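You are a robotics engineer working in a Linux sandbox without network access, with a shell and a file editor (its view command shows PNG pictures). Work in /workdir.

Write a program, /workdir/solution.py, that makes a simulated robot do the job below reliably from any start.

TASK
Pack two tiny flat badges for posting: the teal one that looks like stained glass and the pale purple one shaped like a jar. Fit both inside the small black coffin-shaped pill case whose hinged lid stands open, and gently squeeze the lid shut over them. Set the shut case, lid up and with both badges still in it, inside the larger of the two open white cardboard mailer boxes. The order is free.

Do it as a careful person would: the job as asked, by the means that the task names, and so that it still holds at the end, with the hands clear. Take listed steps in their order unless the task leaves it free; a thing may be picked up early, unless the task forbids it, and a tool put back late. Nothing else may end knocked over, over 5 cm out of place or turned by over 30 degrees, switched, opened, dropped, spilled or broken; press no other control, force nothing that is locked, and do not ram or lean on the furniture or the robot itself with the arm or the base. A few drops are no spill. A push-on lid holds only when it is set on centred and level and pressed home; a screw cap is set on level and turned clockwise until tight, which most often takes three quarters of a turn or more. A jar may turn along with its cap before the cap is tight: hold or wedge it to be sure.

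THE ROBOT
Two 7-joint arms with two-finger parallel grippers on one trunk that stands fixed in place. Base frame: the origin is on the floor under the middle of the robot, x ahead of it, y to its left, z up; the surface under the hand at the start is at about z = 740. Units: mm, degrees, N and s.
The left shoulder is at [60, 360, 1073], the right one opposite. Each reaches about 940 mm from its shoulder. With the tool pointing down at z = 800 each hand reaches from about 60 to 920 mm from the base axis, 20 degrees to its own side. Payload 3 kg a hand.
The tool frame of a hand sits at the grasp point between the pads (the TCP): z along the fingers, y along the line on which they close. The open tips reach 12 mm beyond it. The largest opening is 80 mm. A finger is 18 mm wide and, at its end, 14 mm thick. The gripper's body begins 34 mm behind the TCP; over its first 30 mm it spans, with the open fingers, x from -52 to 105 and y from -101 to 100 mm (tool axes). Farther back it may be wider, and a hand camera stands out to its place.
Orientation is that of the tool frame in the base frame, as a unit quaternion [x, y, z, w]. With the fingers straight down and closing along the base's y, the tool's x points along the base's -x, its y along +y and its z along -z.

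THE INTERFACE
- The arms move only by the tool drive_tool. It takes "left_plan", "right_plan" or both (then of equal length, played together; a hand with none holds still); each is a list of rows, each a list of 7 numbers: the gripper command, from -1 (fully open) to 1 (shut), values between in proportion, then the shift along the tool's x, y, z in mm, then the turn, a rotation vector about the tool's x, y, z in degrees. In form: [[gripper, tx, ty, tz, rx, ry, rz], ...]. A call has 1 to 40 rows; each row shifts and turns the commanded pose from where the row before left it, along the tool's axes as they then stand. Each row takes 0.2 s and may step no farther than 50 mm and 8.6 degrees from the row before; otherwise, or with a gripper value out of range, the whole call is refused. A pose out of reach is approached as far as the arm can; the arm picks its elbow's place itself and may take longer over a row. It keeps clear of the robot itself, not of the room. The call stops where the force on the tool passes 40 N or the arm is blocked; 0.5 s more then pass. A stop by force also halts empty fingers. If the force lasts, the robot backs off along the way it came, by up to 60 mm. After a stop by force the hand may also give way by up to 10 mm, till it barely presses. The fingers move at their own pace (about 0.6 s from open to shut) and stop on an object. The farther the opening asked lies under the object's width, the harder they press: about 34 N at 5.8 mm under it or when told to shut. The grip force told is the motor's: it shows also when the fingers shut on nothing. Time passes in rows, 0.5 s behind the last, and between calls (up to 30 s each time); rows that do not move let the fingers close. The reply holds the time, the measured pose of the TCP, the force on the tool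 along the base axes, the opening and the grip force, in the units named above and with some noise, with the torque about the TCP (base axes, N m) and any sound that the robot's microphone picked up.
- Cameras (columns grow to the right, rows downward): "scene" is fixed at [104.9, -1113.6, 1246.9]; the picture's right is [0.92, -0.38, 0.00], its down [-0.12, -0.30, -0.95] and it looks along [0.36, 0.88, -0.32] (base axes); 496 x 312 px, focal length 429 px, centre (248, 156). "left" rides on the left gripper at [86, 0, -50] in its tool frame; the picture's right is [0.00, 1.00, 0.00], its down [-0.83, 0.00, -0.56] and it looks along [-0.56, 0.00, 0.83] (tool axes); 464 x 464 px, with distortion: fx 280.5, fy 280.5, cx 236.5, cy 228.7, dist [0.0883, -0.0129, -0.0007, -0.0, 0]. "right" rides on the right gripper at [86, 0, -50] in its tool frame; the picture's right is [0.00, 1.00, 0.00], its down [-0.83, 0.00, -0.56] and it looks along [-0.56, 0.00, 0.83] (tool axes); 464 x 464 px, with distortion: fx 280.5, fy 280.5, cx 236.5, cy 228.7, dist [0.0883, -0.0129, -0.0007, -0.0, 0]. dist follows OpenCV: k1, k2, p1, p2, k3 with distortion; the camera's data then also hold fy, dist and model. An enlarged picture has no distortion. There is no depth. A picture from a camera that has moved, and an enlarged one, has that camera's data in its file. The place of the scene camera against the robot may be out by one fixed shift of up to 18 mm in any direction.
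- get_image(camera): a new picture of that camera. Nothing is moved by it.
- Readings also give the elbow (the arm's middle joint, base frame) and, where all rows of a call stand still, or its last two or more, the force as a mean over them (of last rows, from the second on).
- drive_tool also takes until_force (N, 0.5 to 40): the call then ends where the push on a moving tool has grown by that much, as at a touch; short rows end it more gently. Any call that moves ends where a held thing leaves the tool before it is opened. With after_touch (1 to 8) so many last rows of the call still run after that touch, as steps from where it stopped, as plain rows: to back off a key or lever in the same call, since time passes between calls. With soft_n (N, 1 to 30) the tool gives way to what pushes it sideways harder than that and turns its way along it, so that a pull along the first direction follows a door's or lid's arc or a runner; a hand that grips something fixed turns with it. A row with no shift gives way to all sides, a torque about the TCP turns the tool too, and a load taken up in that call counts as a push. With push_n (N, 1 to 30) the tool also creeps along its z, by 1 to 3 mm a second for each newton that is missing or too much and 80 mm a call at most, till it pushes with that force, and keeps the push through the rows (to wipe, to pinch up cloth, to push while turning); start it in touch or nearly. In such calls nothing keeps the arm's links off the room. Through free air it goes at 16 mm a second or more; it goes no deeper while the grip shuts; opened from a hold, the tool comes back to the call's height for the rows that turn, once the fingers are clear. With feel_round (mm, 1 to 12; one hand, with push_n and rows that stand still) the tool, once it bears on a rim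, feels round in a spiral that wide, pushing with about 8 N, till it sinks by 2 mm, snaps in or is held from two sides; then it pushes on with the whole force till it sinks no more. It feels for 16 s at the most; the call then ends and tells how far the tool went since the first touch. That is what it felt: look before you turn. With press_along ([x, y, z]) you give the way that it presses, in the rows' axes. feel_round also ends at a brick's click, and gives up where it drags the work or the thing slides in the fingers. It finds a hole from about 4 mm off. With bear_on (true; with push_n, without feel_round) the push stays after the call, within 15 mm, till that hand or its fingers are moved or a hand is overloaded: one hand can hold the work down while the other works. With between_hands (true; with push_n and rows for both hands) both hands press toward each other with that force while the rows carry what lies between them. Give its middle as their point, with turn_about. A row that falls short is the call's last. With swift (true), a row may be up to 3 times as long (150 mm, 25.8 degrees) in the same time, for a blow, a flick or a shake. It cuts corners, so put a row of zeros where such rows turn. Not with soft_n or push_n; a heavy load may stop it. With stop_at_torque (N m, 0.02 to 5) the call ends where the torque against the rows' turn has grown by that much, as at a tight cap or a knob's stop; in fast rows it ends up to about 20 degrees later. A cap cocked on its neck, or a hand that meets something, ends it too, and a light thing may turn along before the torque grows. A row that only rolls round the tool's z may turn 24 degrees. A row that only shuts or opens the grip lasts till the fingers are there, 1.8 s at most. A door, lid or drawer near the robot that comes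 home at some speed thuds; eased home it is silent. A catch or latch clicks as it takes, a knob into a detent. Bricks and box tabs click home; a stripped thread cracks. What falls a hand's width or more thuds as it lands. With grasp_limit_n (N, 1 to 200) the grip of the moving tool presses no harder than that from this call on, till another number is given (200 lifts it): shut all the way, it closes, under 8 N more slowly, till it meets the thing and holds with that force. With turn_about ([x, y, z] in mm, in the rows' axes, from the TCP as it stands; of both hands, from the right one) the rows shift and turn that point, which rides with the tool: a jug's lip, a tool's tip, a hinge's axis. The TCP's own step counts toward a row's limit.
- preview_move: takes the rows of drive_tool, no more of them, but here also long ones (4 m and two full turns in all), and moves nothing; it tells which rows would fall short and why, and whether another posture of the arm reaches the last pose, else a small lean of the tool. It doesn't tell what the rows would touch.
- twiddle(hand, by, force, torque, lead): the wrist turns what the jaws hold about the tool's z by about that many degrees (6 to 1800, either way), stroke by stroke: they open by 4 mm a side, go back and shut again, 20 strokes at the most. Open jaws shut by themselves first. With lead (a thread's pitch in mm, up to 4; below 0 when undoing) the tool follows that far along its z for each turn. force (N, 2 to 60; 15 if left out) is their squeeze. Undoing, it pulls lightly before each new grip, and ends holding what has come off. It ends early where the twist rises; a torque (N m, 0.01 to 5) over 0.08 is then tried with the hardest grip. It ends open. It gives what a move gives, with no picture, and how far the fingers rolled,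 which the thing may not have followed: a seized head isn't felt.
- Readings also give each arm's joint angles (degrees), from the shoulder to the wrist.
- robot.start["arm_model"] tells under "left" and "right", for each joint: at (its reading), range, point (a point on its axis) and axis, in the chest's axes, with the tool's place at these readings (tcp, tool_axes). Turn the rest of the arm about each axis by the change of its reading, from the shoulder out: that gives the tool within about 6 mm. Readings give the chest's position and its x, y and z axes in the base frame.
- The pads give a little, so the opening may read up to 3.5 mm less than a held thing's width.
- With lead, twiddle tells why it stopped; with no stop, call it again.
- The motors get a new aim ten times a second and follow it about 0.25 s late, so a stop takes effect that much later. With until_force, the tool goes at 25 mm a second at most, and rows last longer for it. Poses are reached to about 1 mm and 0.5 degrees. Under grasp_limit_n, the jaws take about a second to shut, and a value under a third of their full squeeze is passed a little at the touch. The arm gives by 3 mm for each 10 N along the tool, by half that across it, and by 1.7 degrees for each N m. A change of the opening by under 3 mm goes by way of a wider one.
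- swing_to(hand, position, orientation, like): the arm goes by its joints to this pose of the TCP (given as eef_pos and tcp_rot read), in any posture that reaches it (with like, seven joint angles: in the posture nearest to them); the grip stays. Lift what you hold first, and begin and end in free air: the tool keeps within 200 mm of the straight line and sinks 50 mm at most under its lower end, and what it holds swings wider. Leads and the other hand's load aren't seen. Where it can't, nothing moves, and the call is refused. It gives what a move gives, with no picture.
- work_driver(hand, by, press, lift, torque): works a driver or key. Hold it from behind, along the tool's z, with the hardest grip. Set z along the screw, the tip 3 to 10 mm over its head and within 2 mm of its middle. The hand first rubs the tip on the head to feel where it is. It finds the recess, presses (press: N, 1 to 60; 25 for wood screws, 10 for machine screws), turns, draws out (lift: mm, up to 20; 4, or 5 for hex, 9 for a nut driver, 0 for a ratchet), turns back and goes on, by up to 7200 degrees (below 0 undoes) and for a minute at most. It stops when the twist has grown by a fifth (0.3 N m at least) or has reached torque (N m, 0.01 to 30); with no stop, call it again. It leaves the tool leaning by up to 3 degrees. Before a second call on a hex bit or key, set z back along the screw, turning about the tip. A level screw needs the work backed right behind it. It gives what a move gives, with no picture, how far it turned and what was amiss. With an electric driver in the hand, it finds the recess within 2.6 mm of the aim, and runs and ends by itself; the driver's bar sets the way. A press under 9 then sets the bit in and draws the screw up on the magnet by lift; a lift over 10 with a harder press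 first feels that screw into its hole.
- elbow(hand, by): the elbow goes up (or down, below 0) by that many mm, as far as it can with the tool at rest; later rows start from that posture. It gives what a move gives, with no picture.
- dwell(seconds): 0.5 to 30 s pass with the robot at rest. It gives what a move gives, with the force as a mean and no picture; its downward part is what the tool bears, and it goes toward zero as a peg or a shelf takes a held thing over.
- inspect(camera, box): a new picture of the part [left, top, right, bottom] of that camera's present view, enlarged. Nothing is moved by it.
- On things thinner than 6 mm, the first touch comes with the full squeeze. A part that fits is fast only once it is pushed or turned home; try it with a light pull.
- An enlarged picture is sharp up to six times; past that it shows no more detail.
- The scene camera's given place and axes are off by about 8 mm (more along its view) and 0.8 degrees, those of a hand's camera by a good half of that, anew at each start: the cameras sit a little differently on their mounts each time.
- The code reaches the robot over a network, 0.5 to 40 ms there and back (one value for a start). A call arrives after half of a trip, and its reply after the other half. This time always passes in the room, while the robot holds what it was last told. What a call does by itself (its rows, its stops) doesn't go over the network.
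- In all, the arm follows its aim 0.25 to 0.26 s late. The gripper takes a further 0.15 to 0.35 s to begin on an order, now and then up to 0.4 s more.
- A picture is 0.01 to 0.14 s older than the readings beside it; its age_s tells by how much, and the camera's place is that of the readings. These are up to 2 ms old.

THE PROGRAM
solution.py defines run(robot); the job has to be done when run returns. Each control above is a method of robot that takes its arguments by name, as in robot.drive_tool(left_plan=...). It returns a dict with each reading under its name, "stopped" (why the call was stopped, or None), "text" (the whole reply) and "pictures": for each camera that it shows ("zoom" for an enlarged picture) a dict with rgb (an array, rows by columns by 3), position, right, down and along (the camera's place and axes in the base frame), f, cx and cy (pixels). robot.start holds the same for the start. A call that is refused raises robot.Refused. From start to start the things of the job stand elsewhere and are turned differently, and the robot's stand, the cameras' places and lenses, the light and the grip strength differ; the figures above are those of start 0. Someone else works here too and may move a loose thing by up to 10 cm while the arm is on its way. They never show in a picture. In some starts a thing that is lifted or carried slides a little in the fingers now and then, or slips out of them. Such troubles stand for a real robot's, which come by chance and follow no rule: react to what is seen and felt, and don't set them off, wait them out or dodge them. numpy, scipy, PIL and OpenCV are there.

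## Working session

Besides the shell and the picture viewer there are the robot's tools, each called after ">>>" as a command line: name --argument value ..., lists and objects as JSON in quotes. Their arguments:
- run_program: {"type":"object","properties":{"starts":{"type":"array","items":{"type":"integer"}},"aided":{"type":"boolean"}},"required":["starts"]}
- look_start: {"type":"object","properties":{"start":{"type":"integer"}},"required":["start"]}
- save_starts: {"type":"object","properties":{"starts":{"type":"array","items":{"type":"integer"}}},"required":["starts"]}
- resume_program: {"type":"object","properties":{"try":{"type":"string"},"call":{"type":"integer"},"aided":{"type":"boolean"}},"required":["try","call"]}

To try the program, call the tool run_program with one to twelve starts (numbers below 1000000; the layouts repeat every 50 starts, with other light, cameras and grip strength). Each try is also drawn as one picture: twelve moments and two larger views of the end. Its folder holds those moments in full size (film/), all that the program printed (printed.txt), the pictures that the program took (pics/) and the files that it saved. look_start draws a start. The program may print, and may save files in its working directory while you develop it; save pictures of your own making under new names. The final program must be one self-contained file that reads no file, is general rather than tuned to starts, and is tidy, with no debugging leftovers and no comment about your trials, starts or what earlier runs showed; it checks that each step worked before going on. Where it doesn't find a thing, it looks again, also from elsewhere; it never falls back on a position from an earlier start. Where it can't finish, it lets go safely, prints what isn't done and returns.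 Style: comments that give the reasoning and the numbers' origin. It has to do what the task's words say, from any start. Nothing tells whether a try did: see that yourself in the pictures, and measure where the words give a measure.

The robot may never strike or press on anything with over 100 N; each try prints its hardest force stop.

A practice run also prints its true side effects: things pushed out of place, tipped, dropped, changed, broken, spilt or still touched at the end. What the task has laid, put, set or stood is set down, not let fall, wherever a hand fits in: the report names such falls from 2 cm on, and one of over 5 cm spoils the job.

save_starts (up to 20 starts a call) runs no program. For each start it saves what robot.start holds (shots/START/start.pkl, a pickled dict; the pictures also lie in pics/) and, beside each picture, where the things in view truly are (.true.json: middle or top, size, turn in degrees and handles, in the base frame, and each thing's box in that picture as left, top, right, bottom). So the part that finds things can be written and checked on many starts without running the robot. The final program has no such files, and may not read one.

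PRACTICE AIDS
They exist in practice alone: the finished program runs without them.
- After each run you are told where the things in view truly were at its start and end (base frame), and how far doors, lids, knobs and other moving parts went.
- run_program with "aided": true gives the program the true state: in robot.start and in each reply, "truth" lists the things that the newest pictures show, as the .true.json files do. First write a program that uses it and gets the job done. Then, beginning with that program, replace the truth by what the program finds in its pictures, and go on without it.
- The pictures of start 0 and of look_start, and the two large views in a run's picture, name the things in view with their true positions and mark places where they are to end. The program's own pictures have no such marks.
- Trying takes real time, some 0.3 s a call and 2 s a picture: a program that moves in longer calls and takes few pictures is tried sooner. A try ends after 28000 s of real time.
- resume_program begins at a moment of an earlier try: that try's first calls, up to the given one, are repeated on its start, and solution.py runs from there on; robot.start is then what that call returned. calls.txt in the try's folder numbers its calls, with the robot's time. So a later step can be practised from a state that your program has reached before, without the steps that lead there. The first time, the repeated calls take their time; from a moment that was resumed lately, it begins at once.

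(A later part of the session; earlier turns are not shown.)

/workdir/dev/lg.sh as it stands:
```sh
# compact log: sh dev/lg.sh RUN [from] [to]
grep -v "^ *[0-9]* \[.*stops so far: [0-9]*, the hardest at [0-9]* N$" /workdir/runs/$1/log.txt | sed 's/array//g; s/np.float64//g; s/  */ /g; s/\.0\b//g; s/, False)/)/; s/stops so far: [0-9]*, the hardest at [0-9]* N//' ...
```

View /workdir/tmp/m.png

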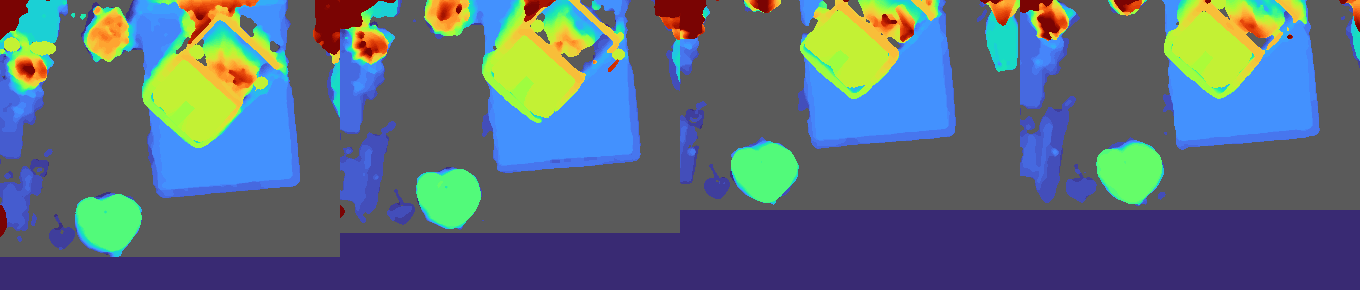

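>>> run_program --starts '[58,59,55,53,72,85]' --aided true

```text
start 58: the program ran to its end; ended at 303 s after 183 calls; force stops 0; side effects: none; picture: runs/016_start58/film.png
truly, at the start (base frame, mm): stained glass badge middle [489.0, -360.0, 741.0], turned 33.0 degrees; hinged pill case middle [653.0, 181.0, 748.0], turned 39.0 degrees; skull jar badge middle [429.0, 33.0, 741.0], turned 93.0 degrees; pill case lid middle [629.0, 161.0, 772.0], turned to 115.0 degrees (shut 0.0, open 115.0); large white mailer box top [800.0, -111.0, 762.0], turned -132.0 degrees; right dust flap of the large white mailer box middle [737.0, -177.0, 844.0], turned to 125.0 degrees (shut 0.0, open 200.0); heart box lid middle [470.0, 131.0, 786.0], turned -90.0 degrees; lid of the large white mailer box middle [722.0, -40.0, 817.0], turned to 192.4 degrees (shut 0.0, open 205.0); tuck of the large white mailer box middle [678.0, 0.0, 806.0], turned to 86.0 degrees (shut 0.0, open 90.0); feather page marker middle [501.0, 287.0, 743.0], turned -90.0 degrees; feather page marker middle [502.0, 284.0, 742.0], turned -90.0 degrees; web heart keychain middle [442.0, 227.0, 742.0], turned -90.0 degrees; feather page marker middle [504.0, 279.0, 741.0], turned -90.0 degrees; spider pen middle [506.0, 302.0, 747.0], turned -95.0 degrees; key ring middle [498.0, 240.0, 742.0], turned to -0.1 degrees (shut -80.0, open 80.0); bookmark middle [535.0, 273.0, 745.0], turned -90.0 degrees
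truly, at the end (base frame, mm): hinged pill case middle [816.0, -100.0, 770.0], turned -27.0 degrees; pill case lid middle [816.0, -98.0, 781.0], turned to -0.0 degrees (shut 0.0, open 115.0); coffin box lid middle [509.0, 448.0, 782.0], turned -90.0 degrees; coffin box middle [509.0, 448.0, 759.0], turned -90.0 degrees; cat keychain middle [501.0, -498.0, 742.0], turned -90.0 degrees; ghost earrings on card middle [485.0, 393.0, 747.0], turned -90.0 degrees; key ring middle [554.0, -506.0, 742.0], turned to 0.0 degrees (shut -80.0, open 80.0); sticky note pack middle [510.0, 346.0, 744.0], turned -90.0 degrees; rag doll charm middle [592.0, 403.0, 747.0], turned -90.0 degrees; spider pen middle [506.0, 302.0, 747.0], turned -95.0 degrees; postage stamp badge middle [600.0, -400.0, 741.0], turned -90.0 degrees; feather page marker middle [501.0, 287.0, 743.0], turned -90.0 degrees; zombie charm middle [587.0, 364.0, 741.0], turned -90.0 degrees; skull charm middle [571.0, 334.0, 743.0], turned -90.0 degrees; skeleton leg middle [638.0, 411.0, 754.0], turned to -15.0 degrees (shut -45.0, open 45.0); skeleton leg middle [642.0, 386.0, 753.0], turned to 9.3 degrees (shut -45.0, open 45.0)
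truly, parts that move: pill case lid turns from 0 (shut) to 115 (open) degrees: 115 at the start, 0 to 115 on the way, -0 at the end; right dust flap of the large white mailer box turns from 0 (shut) to 200 (open) degrees: 125 at the start, 125 to 125 on the way, 125 at the end; lid of the large white mailer box turns from 0 (shut) to 205 (open) degrees: 192.4 at the start, 192.4 to 192.7 on the way, 192.7 at the end; tuck of the large white mailer box turns from 0 (shut) to 90 (open) degrees: 86 at the start, 86 to 86 on the way, 86 at the end; key ring turns from -80 (shut) to 80 (open) degrees: -0.1 at the start, -0.1 to 0 on the way, 0 at the end; left dust flap of the large white mailer box turns from 0 (shut) to 200 (open) degrees: 96 at the start, 96 to 96 on the way, 96 at the end; pen button slides from 0 (shut) to 5 (open) mm: -0 at the start, -0 to -0 on the way, -0 at the end; tuck of the small white mailer box turns from 0 (shut) to 90 (open) degrees: 80 at the start, 80 to 80 on the way, 80 at the end
Setback: the jar badge is no longer under the hand.
Setback: the jar badge slipped out of the fingers.
Setback: the pill case is not where it was.
Setback: the pill case is not where it was.
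Done.

start 59: the program ran to its end; ended at 374 s after 221 calls; force stops 0; side effects: none; picture: runs/016_start59/film.png
truly, at the start (base frame, mm): stained glass badge middle [403.0, -189.0, 741.0], turned 176.0 degrees; hinged pill case middle [570.0, 124.0, 748.0], turned -90.0 degrees; skull jar badge middle [516.0, 102.0, 741.0], turned 90.0 degrees; pill case lid middle [570.0, 155.0, 772.0], turned to 115.0 degrees (shut 0.0, open 115.0); large white mailer box top [750.0, -111.0, 762.0], turned -132.0 degrees; heart box lid middle [420.0, 131.0, 786.0], turned -90.0 degrees; bookmark middle [485.0, 273.0, 745.0], turned -90.0 degrees; spider pen middle [456.0, 302.0, 747.0], turned -95.0 degrees; right dust flap of the large white mailer box middle [687.0, -177.0, 844.0], turned to 125.0 degrees (shut 0.0, open 200.0); pen button middle [529.0, 297.0, 746.0], slid to -0.0 (shut 0.0, open 5.0); key ring middle [448.0, 240.0, 742.0], turned to -0.1 degrees (shut -80.0, open 80.0); feather page marker middle [451.0, 287.0, 743.0], turned -90.0 degrees; feather page marker middle [452.0, 284.0, 742.0], turned -90.0 degrees; feather page marker middle [454.0, 279.0, 741.0], turned -90.0 degrees; skull charm middle [521.0, 334.0, 743.0], turned -90.0 degrees; sticky note pack middle [460.0, 346.0, 744.0], turned -90.0 degrees
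truly, at the end (base frame, mm): hinged pill case middle [754.0, -115.0, 770.0], turned -24.0 degrees; pill case lid middle [753.0, -114.0, 781.0], turned to -0.0 degrees (shut 0.0, open 115.0); coffin box lid middle [459.0, 448.0, 782.0], turned -90.0 degrees; coffin box middle [459.0, 448.0, 759.0], turned -90.0 degrees; cat keychain middle [451.0, -498.0, 742.0], turned -90.0 degrees; ghost earrings on card middle [435.0, 393.0, 747.0], turned -90.0 degrees; key ring middle [504.0, -506.0, 742.0], turned to 0.0 degrees (shut -80.0, open 80.0); rag doll charm middle [542.0, 403.0, 747.0], turned -90.0 degrees; sticky note pack middle [460.0, 346.0, 744.0], turned -90.0 degrees; postage stamp badge middle [550.0, -400.0, 741.0], turned -90.0 degrees; skeleton leg middle [588.0, 411.0, 754.0], turned to -15.0 degrees (shut -45.0, open 45.0); zombie charm middle [537.0, 364.0, 741.0], turned -90.0 degrees; spider pen middle [456.0, 302.0, 747.0], turned -95.0 degrees; skull charm middle [521.0, 334.0, 743.0], turned -90.0 degrees; skeleton leg middle [592.0, 386.0, 753.0], turned to 9.3 degrees (shut -45.0, open 45.0); feather page marker middle [451.0, 287.0, 743.0], turned -90.0 degrees
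truly, parts that move: pill case lid turns from 0 (shut) to 115 (open) degrees: 115 at the start, 0 to 115 on the way, -0 at the end; right dust flap of the large white mailer box turns from 0 (shut) to 200 (open) degrees: 125 at the start, 125 to 125 on the way, 125 at the end; pen button slides from 0 (shut) to 5 (open) mm: -0 at the start, -0 to -0 on the way, -0 at the end; key ring turns from -80 (shut) to 80 (open) degrees: -0.1 at the start, -0.1 to 0 on the way, 0 at the end; skeleton leg turns from -45 (shut) to 45 (open) degrees: -15 at the start, -15 to -15 on the way, -15 at the end; tuck of the large white mailer box turns from 0 (shut) to 90 (open) degrees: 86 at the start, 86 to 86 on the way, 86 at the end; lid of the large white mailer box turns from 0 (shut) to 205 (open) degrees: 192.4 at the start, 192.4 to 192.4 on the way, 192.4 at the end; power key of the postal scale slides from 0 (shut) to 2 (open) mm: -0 at the start, -0 to -0 on the way, -0 at the end
Setback: the pill case is not where it was.
Setback: the teal badge has slid in the fingers.
Done.

start 55: the program ran to its end; ended at 583 s after 392 calls; force stops 0; side effects: none; picture: runs/016_start55/film.png
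truly, at the start (base frame, mm): stained glass badge middle [324.0, -185.0, 741.0], turned -104.0 degrees; hinged pill case middle [517.0, 89.0, 748.0], turned -41.0 degrees; skull jar badge middle [398.0, -30.0, 741.0], turned -137.0 degrees; pill case lid middle [493.0, 109.0, 772.0], turned to 115.0 degrees (shut 0.0, open 115.0); large white mailer box top [700.0, -161.0, 762.0], turned -132.0 degrees; right dust flap of the large white mailer box middle [637.0, -227.0, 844.0], turned to 125.0 degrees (shut 0.0, open 200.0); lid of the large white mailer box middle [622.0, -90.0, 817.0], turned to 192.4 degrees (shut 0.0, open 205.0); plush bat middle [677.0, 236.0, 793.0]; tuck of the large white mailer box middle [578.0, -50.0, 806.0], turned to 86.0 degrees (shut 0.0, open 90.0); jointed skeleton toy middle [601.0, 375.0, 774.0], turned -90.0 degrees; skeleton arm middle [600.0, 325.0, 753.0], turned to 0.8 degrees (shut -45.0, open 45.0); sealed tube of pins middle [586.0, 267.0, 756.0], turned -65.0 degrees; skeleton leg middle [542.0, 336.0, 753.0], turned to 9.3 degrees (shut -45.0, open 45.0); skeleton leg middle [538.0, 361.0, 754.0], turned to -15.0 degrees (shut -45.0, open 45.0); skeleton arm middle [597.0, 401.0, 756.0], turned to 0.0 degrees (shut -45.0, open 45.0); wrapped planner middle [617.0, 327.0, 746.0], turned -90.0 degrees
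truly, at the end (base frame, mm): stained glass badge middle [533.0, 141.0, 744.0], turned -37.0 degrees; hinged pill case middle [535.0, 138.0, 748.0], turned -22.0 degrees; skull jar badge middle [544.0, 162.0, 744.0], turned -11.0 degrees; pill case lid middle [506.0, 148.0, 772.0], turned to 115.0 degrees (shut 0.0, open 115.0); coffin box lid middle [409.0, 398.0, 782.0], turned -90.0 degrees; printed zip pouch middle [405.0, 556.0, 756.0], its own corners [[348.0, 641.0, 753.0], [320.0, 480.0, 754.0], [498.0, 451.0, 759.0], [507.0, 683.0, 757.0]], 97% lying open; coffin box middle [409.0, 398.0, 759.0], turned -90.0 degrees; cat keychain middle [401.0, -548.0, 742.0], turned -90.0 degrees; key ring middle [454.0, -556.0, 742.0], turned to 0.0 degrees (shut -80.0, open 80.0); postage stamp badge middle [500.0, -450.0, 741.0], turned -90.0 degrees; potion bottle ornament middle [547.0, 428.0, 748.0], turned -90.0 degrees; ghost earrings on card middle [385.0, 343.0, 747.0], turned -90.0 degrees; potion bottle ornament middle [553.0, 444.0, 744.0], turned -90.0 degrees; rag doll charm middle [492.0, 353.0, 747.0], turned -90.0 degrees; skeleton leg middle [538.0, 361.0, 754.0], turned to -15.0 degrees (shut -45.0, open 45.0); potion bottle ornament middle [585.0, 432.0, 746.0], turned -90.0 degrees
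truly, parts that move: pill case lid turns from 0 (shut) to 115 (open) degrees: 115 at the start, 115 to 115 on the way, 115 at the end; right dust flap of the large white mailer box turns from 0 (shut) to 200 (open) degrees: 125 at the start, 125 to 125 on the way, 125 at the end; lid of the large white mailer box turns from 0 (shut) to 205 (open) degrees: 192.4 at the start, 192.4 to 192.4 on the way, 192.4 at the end; tuck of the large white mailer box turns from 0 (shut) to 90 (open) degrees: 86 at the start, 86 to 86 on the way, 86 at the end; skeleton arm turns from -45 (shut) to 45 (open) degrees: 0.8 at the start, 0.8 to 0.8 on the way, 0.8 at the end; skeleton leg turns from -45 (shut) to 45 (open) degrees: 9.3 at the start, 9.3 to 9.3 on the way, 9.3 at the end; skeleton leg turns from -45 (shut) to 45 (open) degrees: -15 at the start, -15 to -15 on the way, -15 at the end; skeleton arm turns from -45 (shut) to 45 (open) degrees: 0 at the start, 0 to 0 on the way, 0 at the end
Setback: the pill case is no longer under the hand.
Setback: the jar badge is not where it was.
Setback: the fingers shut to 0.0 mm, which is not the jar badge.
Setback: the jar badge is not where it was.
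Setback: the jar badge is no longer under the hand.
Setback: the jar badge has slid in the fingers.
Setback: the jar badge slipped out of the fingers.
Setback: the fingers shut to 0.1 mm, which is not the jar badge.
Not done: the jar badge is not in the case; the lid is not shut; the case is not in the mailer.

start 53: the program ran to its end; ended at 262 s after 173 calls; force stops 0; side effects: none; picture: runs/016_start53/film.png
truly, at the start (base frame, mm): stained glass badge middle [530.0, -320.0, 741.0], turned -175.0 degrees; hinged pill case middle [628.0, 120.0, 748.0], turned -58.0 degrees; skull jar badge middle [432.0, -6.0, 741.0], turned -11.0 degrees; pill case lid middle [611.0, 146.0, 772.0], turned to 115.0 degrees (shut 0.0, open 115.0); large white mailer box top [750.0, -161.0, 762.0], turned -132.0 degrees; right dust flap of the large white mailer box middle [687.0, -227.0, 844.0], turned to 125.0 degrees (shut 0.0, open 200.0); lid of the large white mailer box middle [672.0, -90.0, 817.0], turned to 192.4 degrees (shut 0.0, open 205.0); tuck of the large white mailer box middle [628.0, -50.0, 806.0], turned to 86.0 degrees (shut 0.0, open 90.0); jointed skeleton toy middle [651.0, 375.0, 774.0], turned -90.0 degrees; skeleton leg middle [592.0, 336.0, 753.0], turned to 9.3 degrees (shut -45.0, open 45.0); skeleton leg middle [588.0, 361.0, 754.0], turned to -15.0 degrees (shut -45.0, open 45.0); coffin box lid middle [459.0, 398.0, 782.0], turned -90.0 degrees; skeleton arm middle [650.0, 325.0, 753.0], turned to 0.8 degrees (shut -45.0, open 45.0); sealed tube of pins middle [636.0, 267.0, 756.0], turned -65.0 degrees; large white mailer box middle [750.0, -161.0, 794.0], turned -132.0 degrees; plush bat middle [727.0,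 236.0, 793.0]
truly, at the end (base frame, mm): hinged pill case middle [752.0, -166.0, 770.0], turned -25.0 degrees; pill case lid middle [752.0, -164.0, 781.0], turned to -0.0 degrees (shut 0.0, open 115.0); coffin box lid middle [459.0, 398.0, 782.0], turned -90.0 degrees; printed zip pouch middle [455.0, 556.0, 756.0], its own corners [[398.0, 641.0, 753.0], [370.0, 480.0, 754.0], [548.0, 451.0, 759.0], [557.0, 683.0, 757.0]], 97% lying open; coffin box middle [459.0, 398.0, 759.0], turned -90.0 degrees; cat keychain middle [451.0, -548.0, 742.0], turned -90.0 degrees; key ring middle [504.0, -556.0, 742.0], turned to 0.0 degrees (shut -80.0, open 80.0); ghost earrings on card middle [435.0, 343.0, 747.0], turned -90.0 degrees; postage stamp badge middle [550.0, -450.0, 741.0], turned -90.0 degrees; rag doll charm middle [542.0, 353.0, 747.0], turned -90.0 degrees; potion bottle ornament middle [597.0, 428.0, 748.0], turned -90.0 degrees; potion bottle ornament middle [603.0, 444.0, 744.0], turned -90.0 degrees; sticky note pack middle [460.0, 296.0, 744.0], turned -90.0 degrees; skeleton leg middle [588.0, 361.0, 754.0], turned to -15.0 degrees (shut -45.0, open 45.0); skeleton sock middle [467.0, 669.0, 747.0], its own corners [[399.0, 697.0, 741.0], [344.0, 567.0, 738.0], [629.0, 652.0, 747.0], [641.0, 720.0, 742.0]], 100% lying open; potion bottle ornament middle [635.0, 432.0, 746.0], turned -90.0 degrees
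truly, parts that move: pill case lid turns from 0 (shut) to 115 (open) degrees: 115 at the start, -0 to 115 on the way, -0 at the end; right dust flap of the large white mailer box turns from 0 (shut) to 200 (open) degrees: 125 at the start, 125 to 125 on the way, 125 at the end; lid of the large white mailer box turns from 0 (shut) to 205 (open) degrees: 192.4 at the start, 192.4 to 193 on the way, 193 at the end; tuck of the large white mailer box turns from 0 (shut) to 90 (open) degrees: 86 at the start, 86 to 86 on the way, 86 at the end; skeleton leg turns from -45 (shut) to 45 (open) degrees: 9.3 at the start, 9.3 to 9.3 on the way, 9.3 at the end; skeleton leg turns from -45 (shut) to 45 (open) degrees: -15 at the start, -15 to -15 on the way, -15 at the end; skeleton arm turns from -45 (shut) to 45 (open) degrees: 0.8 at the start, 0.8 to 0.8 on the way, 0.8 at the end; skeleton arm turns from -45 (shut) to 45 (open) degrees: 0.8 at the start, 0.8 to 0.8 on the way, 0.8 at the end
Done.

start 72: the program ran to its end; ended at 400 s after 239 calls; force stops 0; side effects: none; picture: runs/016_start72/film.png
truly, at the start (base frame, mm): stained glass badge middle [437.0, -8.0, 741.0], turned -162.0 degrees; hinged pill case middle [567.0, 90.0, 748.0], turned -111.0 degrees; skull jar badge middle [436.0, -157.0, 741.0], turned 50.0 degrees; pill case lid middle [578.0, 120.0, 772.0], turned to 115.0 degrees (shut 0.0, open 115.0); large white mailer box top [750.0, -161.0, 762.0], turned -132.0 degrees; right dust flap of the large white mailer box middle [687.0, -227.0, 844.0], turned to 125.0 degrees (shut 0.0, open 200.0); lid of the large white mailer box middle [672.0, -90.0, 817.0], turned to 192.4 degrees (shut 0.0, open 205.0);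 tuck of the large white mailer box middle [628.0, -50.0, 806.0], turned to 86.0 degrees (shut 0.0, open 90.0); small coffin box lid middle [685.0, -389.0, 772.0], turned -90.0 degrees; coffin box lid middle [459.0, 398.0, 782.0], turned -90.0 degrees; spider pen middle [456.0, 252.0, 747.0], turned -95.0 degrees; bookmark middle [485.0, 223.0, 745.0], turned -90.0 degrees; postage stamp badge middle [550.0, -450.0, 741.0], turned -90.0 degrees; large white mailer box middle [750.0, -161.0, 794.0], turned -132.0 degrees; heart box lid middle [420.0, 81.0, 786.0], turned -90.0 degrees; sticky note pack middle [460.0, 296.0, 744.0], turned -90.0 degrees
truly, at the end (base frame, mm): stained glass badge middle [757.0, -159.0, 766.0], turned -137.0 degrees; skull jar badge middle [756.0, -158.0, 769.0], turned 166.0 degrees; pill case lid middle [754.0, -164.0, 781.0], turned to -0.0 degrees (shut 0.0, open 115.0); coffin box lid middle [459.0, 398.0, 782.0], turned -90.0 degrees; printed zip pouch middle [455.0, 556.0, 756.0], its own corners [[398.0, 641.0, 753.0], [370.0, 480.0, 754.0], [548.0, 451.0, 759.0], [557.0, 683.0, 757.0]], 97% lying open; coffin box middle [459.0, 398.0, 759.0], turned -90.0 degrees; cat keychain middle [451.0, -548.0, 742.0], turned -90.0 degrees; key ring middle [504.0, -556.0, 742.0], turned to 0.0 degrees (shut -80.0, open 80.0); ghost earrings on card middle [435.0, 343.0, 747.0], turned -90.0 degrees; postage stamp badge middle [550.0, -450.0, 741.0], turned -90.0 degrees; rag doll charm middle [542.0, 353.0, 747.0], turned -90.0 degrees; potion bottle ornament middle [597.0, 428.0, 748.0], turned -90.0 degrees; sticky note pack middle [460.0, 296.0, 744.0], turned -90.0 degrees; skeleton sock middle [467.0, 669.0, 747.0], its own corners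 [[399.0, 697.0, 741.0], [344.0, 567.0, 738.0], [629.0, 652.0, 747.0], [641.0, 720.0, 742.0]], 100% lying open; skeleton hand on backing card middle [613.0, 564.0, 743.0], turned -90.0 degrees; zombie charm middle [537.0, 314.0, 741.0], turned -90.0 degrees
truly, parts that move: pill case lid turns from 0 (shut) to 115 (open) degrees: 115 at the start, 0 to 115 on the way, -0 at the end; right dust flap of the large white mailer box turns from 0 (shut) to 200 (open) degrees: 125 at the start, 125 to 125 on the way, 125 at the end; lid of the large white mailer box turns from 0 (shut) to 205 (open) degrees: 192.4 at the start, 192.4 to 192.5 on the way, 192.5 at the end; tuck of the large white mailer box turns from 0 (shut) to 90 (open) degrees: 86 at the start, 86 to 86 on the way, 86 at the end; key ring turns from -80 (shut) to 80 (open) degrees: 0 at the start, -0.1 to 0 on the way, 0 at the end; pen button slides from 0 (shut) to 5 (open) mm: -0 at the start, -0 to -0 on the way, -0 at the end; key ring turns from -80 (shut) to 80 (open) degrees: 0 at the start, 0 to 0 on the way, 0 at the end; key ring turns from -80 (shut) to 80 (open) degrees: -0.1 at the start, -0.1 to -0.1 on the way, -0.1 at the end
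Setback: the pill case is no longer under the hand.
Setback: the teal badge is not where it was.
Setback: the teal badge is not where it was.
Setback: the teal badge is not where it was.
Setback: the teal badge is not where it was.
Setback: the teal badge is no longer under the hand.
Setback: the teal badge is not where it was.
Done.

start 85: the program ran to its end; ended at 597 s after 360 calls; force stops 0; side effects: none; picture: runs/016_start85/film.png
truly, at the start (base frame, mm): stained glass badge middle [477.0, -280.0, 741.0], turned -123.0 degrees; hinged pill case middle [671.0, 107.0, 748.0], turned -32.0 degrees; skull jar badge middle [497.0, -25.0, 741.0], turned 90.0 degrees; pill case lid middle [644.0, 123.0, 772.0], turned to 115.0 degrees (shut 0.0, open 115.0); large white mailer box top [800.0, -160.0, 762.0], turned -132.0 degrees; heart box lid middle [470.0, 81.0, 786.0], turned -90.0 degrees; bookmark middle [535.0, 223.0, 745.0], turned -90.0 degrees; pen button middle [579.0, 247.0, 746.0], slid to -0.0 (shut 0.0, open 5.0); key ring middle [498.0, 190.0, 742.0], turned to -0.1 degrees (shut -80.0, open 80.0); spider pen middle [506.0, 252.0, 747.0], turned -95.0 degrees; feather page marker middle [504.0, 229.0, 741.0], turned -90.0 degrees; feather page marker middle [502.0, 234.0, 742.0], turned -90.0 degrees; feather page marker middle [501.0, 237.0, 743.0], turned -90.0 degrees; skull charm middle [571.0, 285.0, 743.0], turned -90.0 degrees; web heart keychain middle [442.0, 177.0, 742.0], turned -90.0 degrees; heart box middle [470.0, 81.0, 761.0], turned -90.0 degrees
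truly, at the end (base frame, mm): hinged pill case middle [649.0, 112.0, 748.0], turned -33.0 degrees; skull jar badge middle [481.0, -5.0, 741.0], turned -177.0 degrees; pill case lid middle [622.0, 128.0, 772.0], turned to 115.0 degrees (shut 0.0, open 115.0); coffin box lid middle [509.0, 398.0, 782.0], turned -90.0 degrees; printed zip pouch middle [504.0, 556.0, 756.0], its own corners [[448.0, 641.0, 753.0], [420.0, 480.0, 754.0], [598.0, 451.0, 759.0], [607.0, 683.0, 757.0]], 97% lying open; coffin box middle [509.0, 398.0, 759.0], turned -90.0 degrees; cat keychain middle [501.0, -548.0, 742.0], turned -90.0 degrees; ghost earrings on card middle [485.0, 343.0, 747.0], turned -90.0 degrees; key ring middle [555.0, -556.0, 742.0], turned to 0.0 degrees (shut -80.0, open 80.0); postage stamp badge middle [600.0, -450.0, 741.0], turned -90.0 degrees; sticky note pack middle [510.0, 296.0, 744.0], turned -90.0 degrees; rag doll charm middle [592.0, 353.0, 747.0], turned -90.0 degrees; skeleton sock middle [517.0, 669.0, 747.0], its own corners [[449.0, 698.0, 741.0], [394.0, 567.0, 738.0], [678.0, 652.0, 747.0], [691.0, 720.0, 742.0]], 100% lying open; potion bottle ornament middle [647.0, 428.0, 748.0], turned -90.0 degrees; zombie charm middle [586.0, 314.0, 741.0], turned -90.0 degrees; skeleton hand on backing card middle [663.0, 565.0, 743.0], turned -90.0 degrees
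truly, parts that move: pill case lid turns from 0 (shut) to 115 (open) degrees: 115 at the start, 115 to 115 on the way, 115 at the end; pen button slides from 0 (shut) to 5 (open) mm: -0 at the start, -0 to -0 on the way, -0 at the end; key ring turns from -80 (shut) to 80 (open) degrees: -0.1 at the start, -0.1 to 0 on the way, 0 at the end; tuck of the large white mailer box turns from 0 (shut) to 90 (open) degrees: 86 at the start, 86 to 86 on the way, 86 at the end; key ring turns from -80 (shut) to 80 (open) degrees: 0 at the start, 0 to 0 on the way, 0 at the end; lid of the large white mailer box turns from 0 (shut) to 205 (open) degrees: 192.4 at the start, 192.4 to 192.4 on the way, 192.4 at the end; key ring turns from -80 (shut) to 80 (open) degrees: -0.1 at the start, -0.1 to -0.1 on the way, -0.1 at the end; right dust flap of the large white mailer box turns from 0 (shut) to 200 (open) degrees: 125 at the start, 125 to 125 on the way, 125 at the end
Setback: the fingers shut to 0.1 mm, which is not the jar badge.
Setback: the jar badge is not where it was.
Setback: the jar badge is not where it was.
Setback: the jar badge is not where it was.
Setback: the jar badge is not where it was.
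Setback: the jar badge is not where it was.
Setback: the jar badge is not where it was.
Setback: the jar badge is not where it was.
Setback: the jar badge is not where it was.
Setback: the jar badge is not where it was.
Setback: the jar badge is not where it was.
Setback: the jar badge is not where it was.
Setback: the jar badge is not where it was.
Setback: the jar badge is not where it was.
Setback: the jar badge is not where it was.
Setback: the jar badge is not where it was.
Not done: the jar badge was not found; the jar badge is not in the case; the lid is not shut; the case is not in the mailer.
```

```bash
cd /workdir && sh dev/lg.sh 016_start55 | grep -v "lies_in False\|touch$" | sed -n '12,95p' | cut -c1-120 | sed 's/ badge//; s/ 740\.//'
```

```text
 grip [ 323.7 -186.4 752.2] 18.2
#77 lay_badge right
 way right 180 0 0 26 38
 80 sight pill case [532.3 135.9 331.4 115. ] 0.74 ([535, 137, 748], -22, 0, 115)
 slid 0.5
 88 sight pill case [532.6 136.5 331.3 115. ] 0.73 ([535, 138, 748], -22, 0, 115)
 lies_in True ([532, 141, 744], -37, 0)
#88 pick_badge
 way right 120 -6 0 38 5
 91 sight jar [399.3 -31. 47.3] ([398, -30, 741], -137, 0)
 !! the jar is not where it was
#91 pick_badge
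 way right 90 0 0 38 4
 94 sight jar [399.6 -30.9 47.3] ([398, -30, 741], -137, 0)
 !! the fingers shut to 0 mm, which is not the jar
#100 look_round jar
 109 sight jar [380.1 -14.7 5.6] ([380, -14, 741], -157, 0)
#109 pick_badge
 way left 270 6 0 29 12
 114 sight jar [380.5 -9.8 56.8] ([380, -14, 741], -157, 0)
 !! the jar is not where it was
#114 pick_badge
 way left 195 6 0 38 8
 117 sight jar [380.4 -8.6 56.8] ([380, -14, 741], -157, 0)
 !! the jar is no longer under the hand
#119 look_round jar
 130 sight jar [380.3 -14.7 1.9] ([380, -14, 741], -157, 0)
#130 pick_badge
 way right 90 -6 0 38 6
 133 sight jar [380.2 -14.9 1.9] ([380, -14, 741], -157, 0)
 grip [379.9 -15.7 753.3] 21.7
#141 lay_badge right
 way right 180 0 0 26 36
 144 sight pill case [532.4 136.3 329.8 115. ] 0.74 ([535, 138, 748], -22, 0, 115)
 slid -9.5
 !! the jar has slid in the fingers
#146 put_down right
 156 sight jar [374. -22.1 1.9] ([373, -20, 741], -156, 0)
#156 pick_badge
 way right 90 -6 0 38 12
 159 sight jar [374. -21.9 1.9] ([373, -20, 741], -156, 0)
 grip [374.5 -23.6 753.1] 21.5
#167 lay_badge right
 way right 180 0 0 26 34
 168 [535.5, 141.3, 836.4] 11.3 stopped in row 15 (right hand): the held thing left the tool; the commanded pose is now 
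 !! the jar slipped out of the fingers
#168 look_round jar
 179 sight jar None ([544, 162, 744], -11, 180)
#179 survey
 fallen [552.7 100.2 50.1]
 [533.9 138.4 331.7 115. ] {'jar': ([552.7, 100.2, 740. , 50.1])} [ 700.3 -160.2 762.2 47.7]
#227 pick_badge
 way right 270 6 0 38 11
 !! the fingers shut to 0.1 mm, which is not the jar
#233 look_round jar
 244 sight jar None ([544, 162, 744], -11, 180)
#244 survey
 [534. 138.4 331.6 115. ] {'jar': None} [ 700.4 -159.9 762.3 47.6]
#292 survey
 [533.7 138.4 331.7 115. ] {'jar': None} [ 700.4 -160.4 761.9 47.6]
#340 survey
 fallen [552.8 100.3 53.9]
 [533.8 138.3 331.6 115. ] {'jar': ([552.8, 100.3, 740. , 53.9])} [ 700.3 -160.3 762.4 47.7]
```

```bash
cd /workdir && sh dev/lg.sh 016_start85 | grep -v "lies_in False\|touch$" | sed -n '13,36p' | cut -c1-120| sed 's/ badge//; s/ 740\.//'; echo; sh dev/lg.sh 016_start72 | grep -v "lies_in False\|touch$" | grep -B3 "teal badge is"| cut -c1-120| sed 's/ badge//; s/ 740\.//'; echo; sh dev/lg.sh 016_start58 | grep -B3 "pill case is\|slipped"| cut -c1-120| sed 's/ badge//; s/ 740\.//'
```

```text
 75 sight pill case [653.1 117.1 320.6 115. ] 0.87 ([654, 116, 748], -32, 0, 115)
 slid 2
 83 sight pill case [654.1 118.7 321.8 115. ] 0.93 ([655, 118, 748], -31, 0, 115)
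 lies_in True ([656, 123, 744], -45, 0)
 drag ('right', 180, 0, 0, 20, (([650.1, 114.7, , 321.8, 115. ]), ([646.1, 110.7, 740. , 321.8, 115. ])))
#83 slide_case right
 86 sight pill case [654.1 119. 321.9 115. ] 0.94 ([655, 118, 748], -31, 0, 115)
 96 sight pill case [654.5 120.3 321. 115. ] 0.86 ([655, 119, 748], -32, 0, 115)
 drag ('right', 180, 0, 0, 20, (([650.5, 116.3, , 321. , 115. ]), ([646.5, 112.3, 740. , 321. , 115. ])))
#96 slide_case right
 99 sight pill case [654.6 120.2 321. 115. ] 0.95 ([655, 119, 748], -32, 0, 115)
 109 sight pill case [647.6 112.7 320.7 115. ] 0.92 ([649, 112, 748], -33, 0, 115)
#109 pick_badge
 way right 60 -6 0 38 4
 112 sight jar [497.8 -25.1 73.8] ([497, -25, 741], 90, 0)
 !! the fingers shut to 0.1 mm, which is not the jar
#118 look_round jar
 127 sight jar [481.1 -5.1 -8.9] ([481, -5, 741], -177, 0)
#127 pick_badge
 way left 270 6 0 38 5
 132 sight jar None ([481, -5, 741], -177, 0)
 !! the jar is not where it was
#132 look_round jar
 143 sight jar [481.3 -4.9 -12.2] ([481, -5, 741], -177, 0)

#79 pick_badge
 way left 270 6 0 38 6
 84 sight teal [347.1 35.7 77.3] ([437, -8, 741], -162, 0)
 !! the teal is not where it was
#84 pick_badge
 way right 135 6 0 38 15
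 89 sight teal None ([437, -8, 741], -162, 0)
 !! the teal is not where it was
--
#100 pick_badge
 way left 270 6 0 38 7
 103 sight teal [350.3 37.1 79.5] ([437, -8, 741], -162, 0)
 !! the teal is not where it was
#103 pick_badge
 way right 135 6 0 38 12
 108 sight teal None ([437, -8, 741], -162, 0)
 !! the teal is not where it was
--
#119 pick_badge
 way left 270 6 0 38 5
 122 sight teal [437.7 -6.2 24. ] ([437, -8, 741], -162, 0)
 !! the teal is no longer under the hand
--
#135 pick_badge
 way left 240 6 0 29 7
 140 sight teal None ([437, -8, 741], -162, 0)
 !! the teal is not where it was

 117 sight pill case [634.8 163.4 55.6 115. ] 0.96 ([635, 164, 748], 63, 0, 115)
 slid -1
 121 [629.3, 165.4, 760.2] 6.4 stopped in row 13 (right hand): the held thing left the tool; the commanded pose is now t
 !! the jar slipped out of the fingers
--
#148 lift_case
 way right 81 0 0 58 17
 153 sight pill case [631.9 164.5 239.8 0. ] 0.57 ([637, 161, 748], 62, 0, 0)
 !! the pill case is not where it was
#153 lift_case
 way right 81 0 0 58 27
 156 sight pill case [635.4 160. 55.7 0. ] 0.64 ([637, 161, 748], 62, 0, 0)
 !! the pill case is not where it was
```

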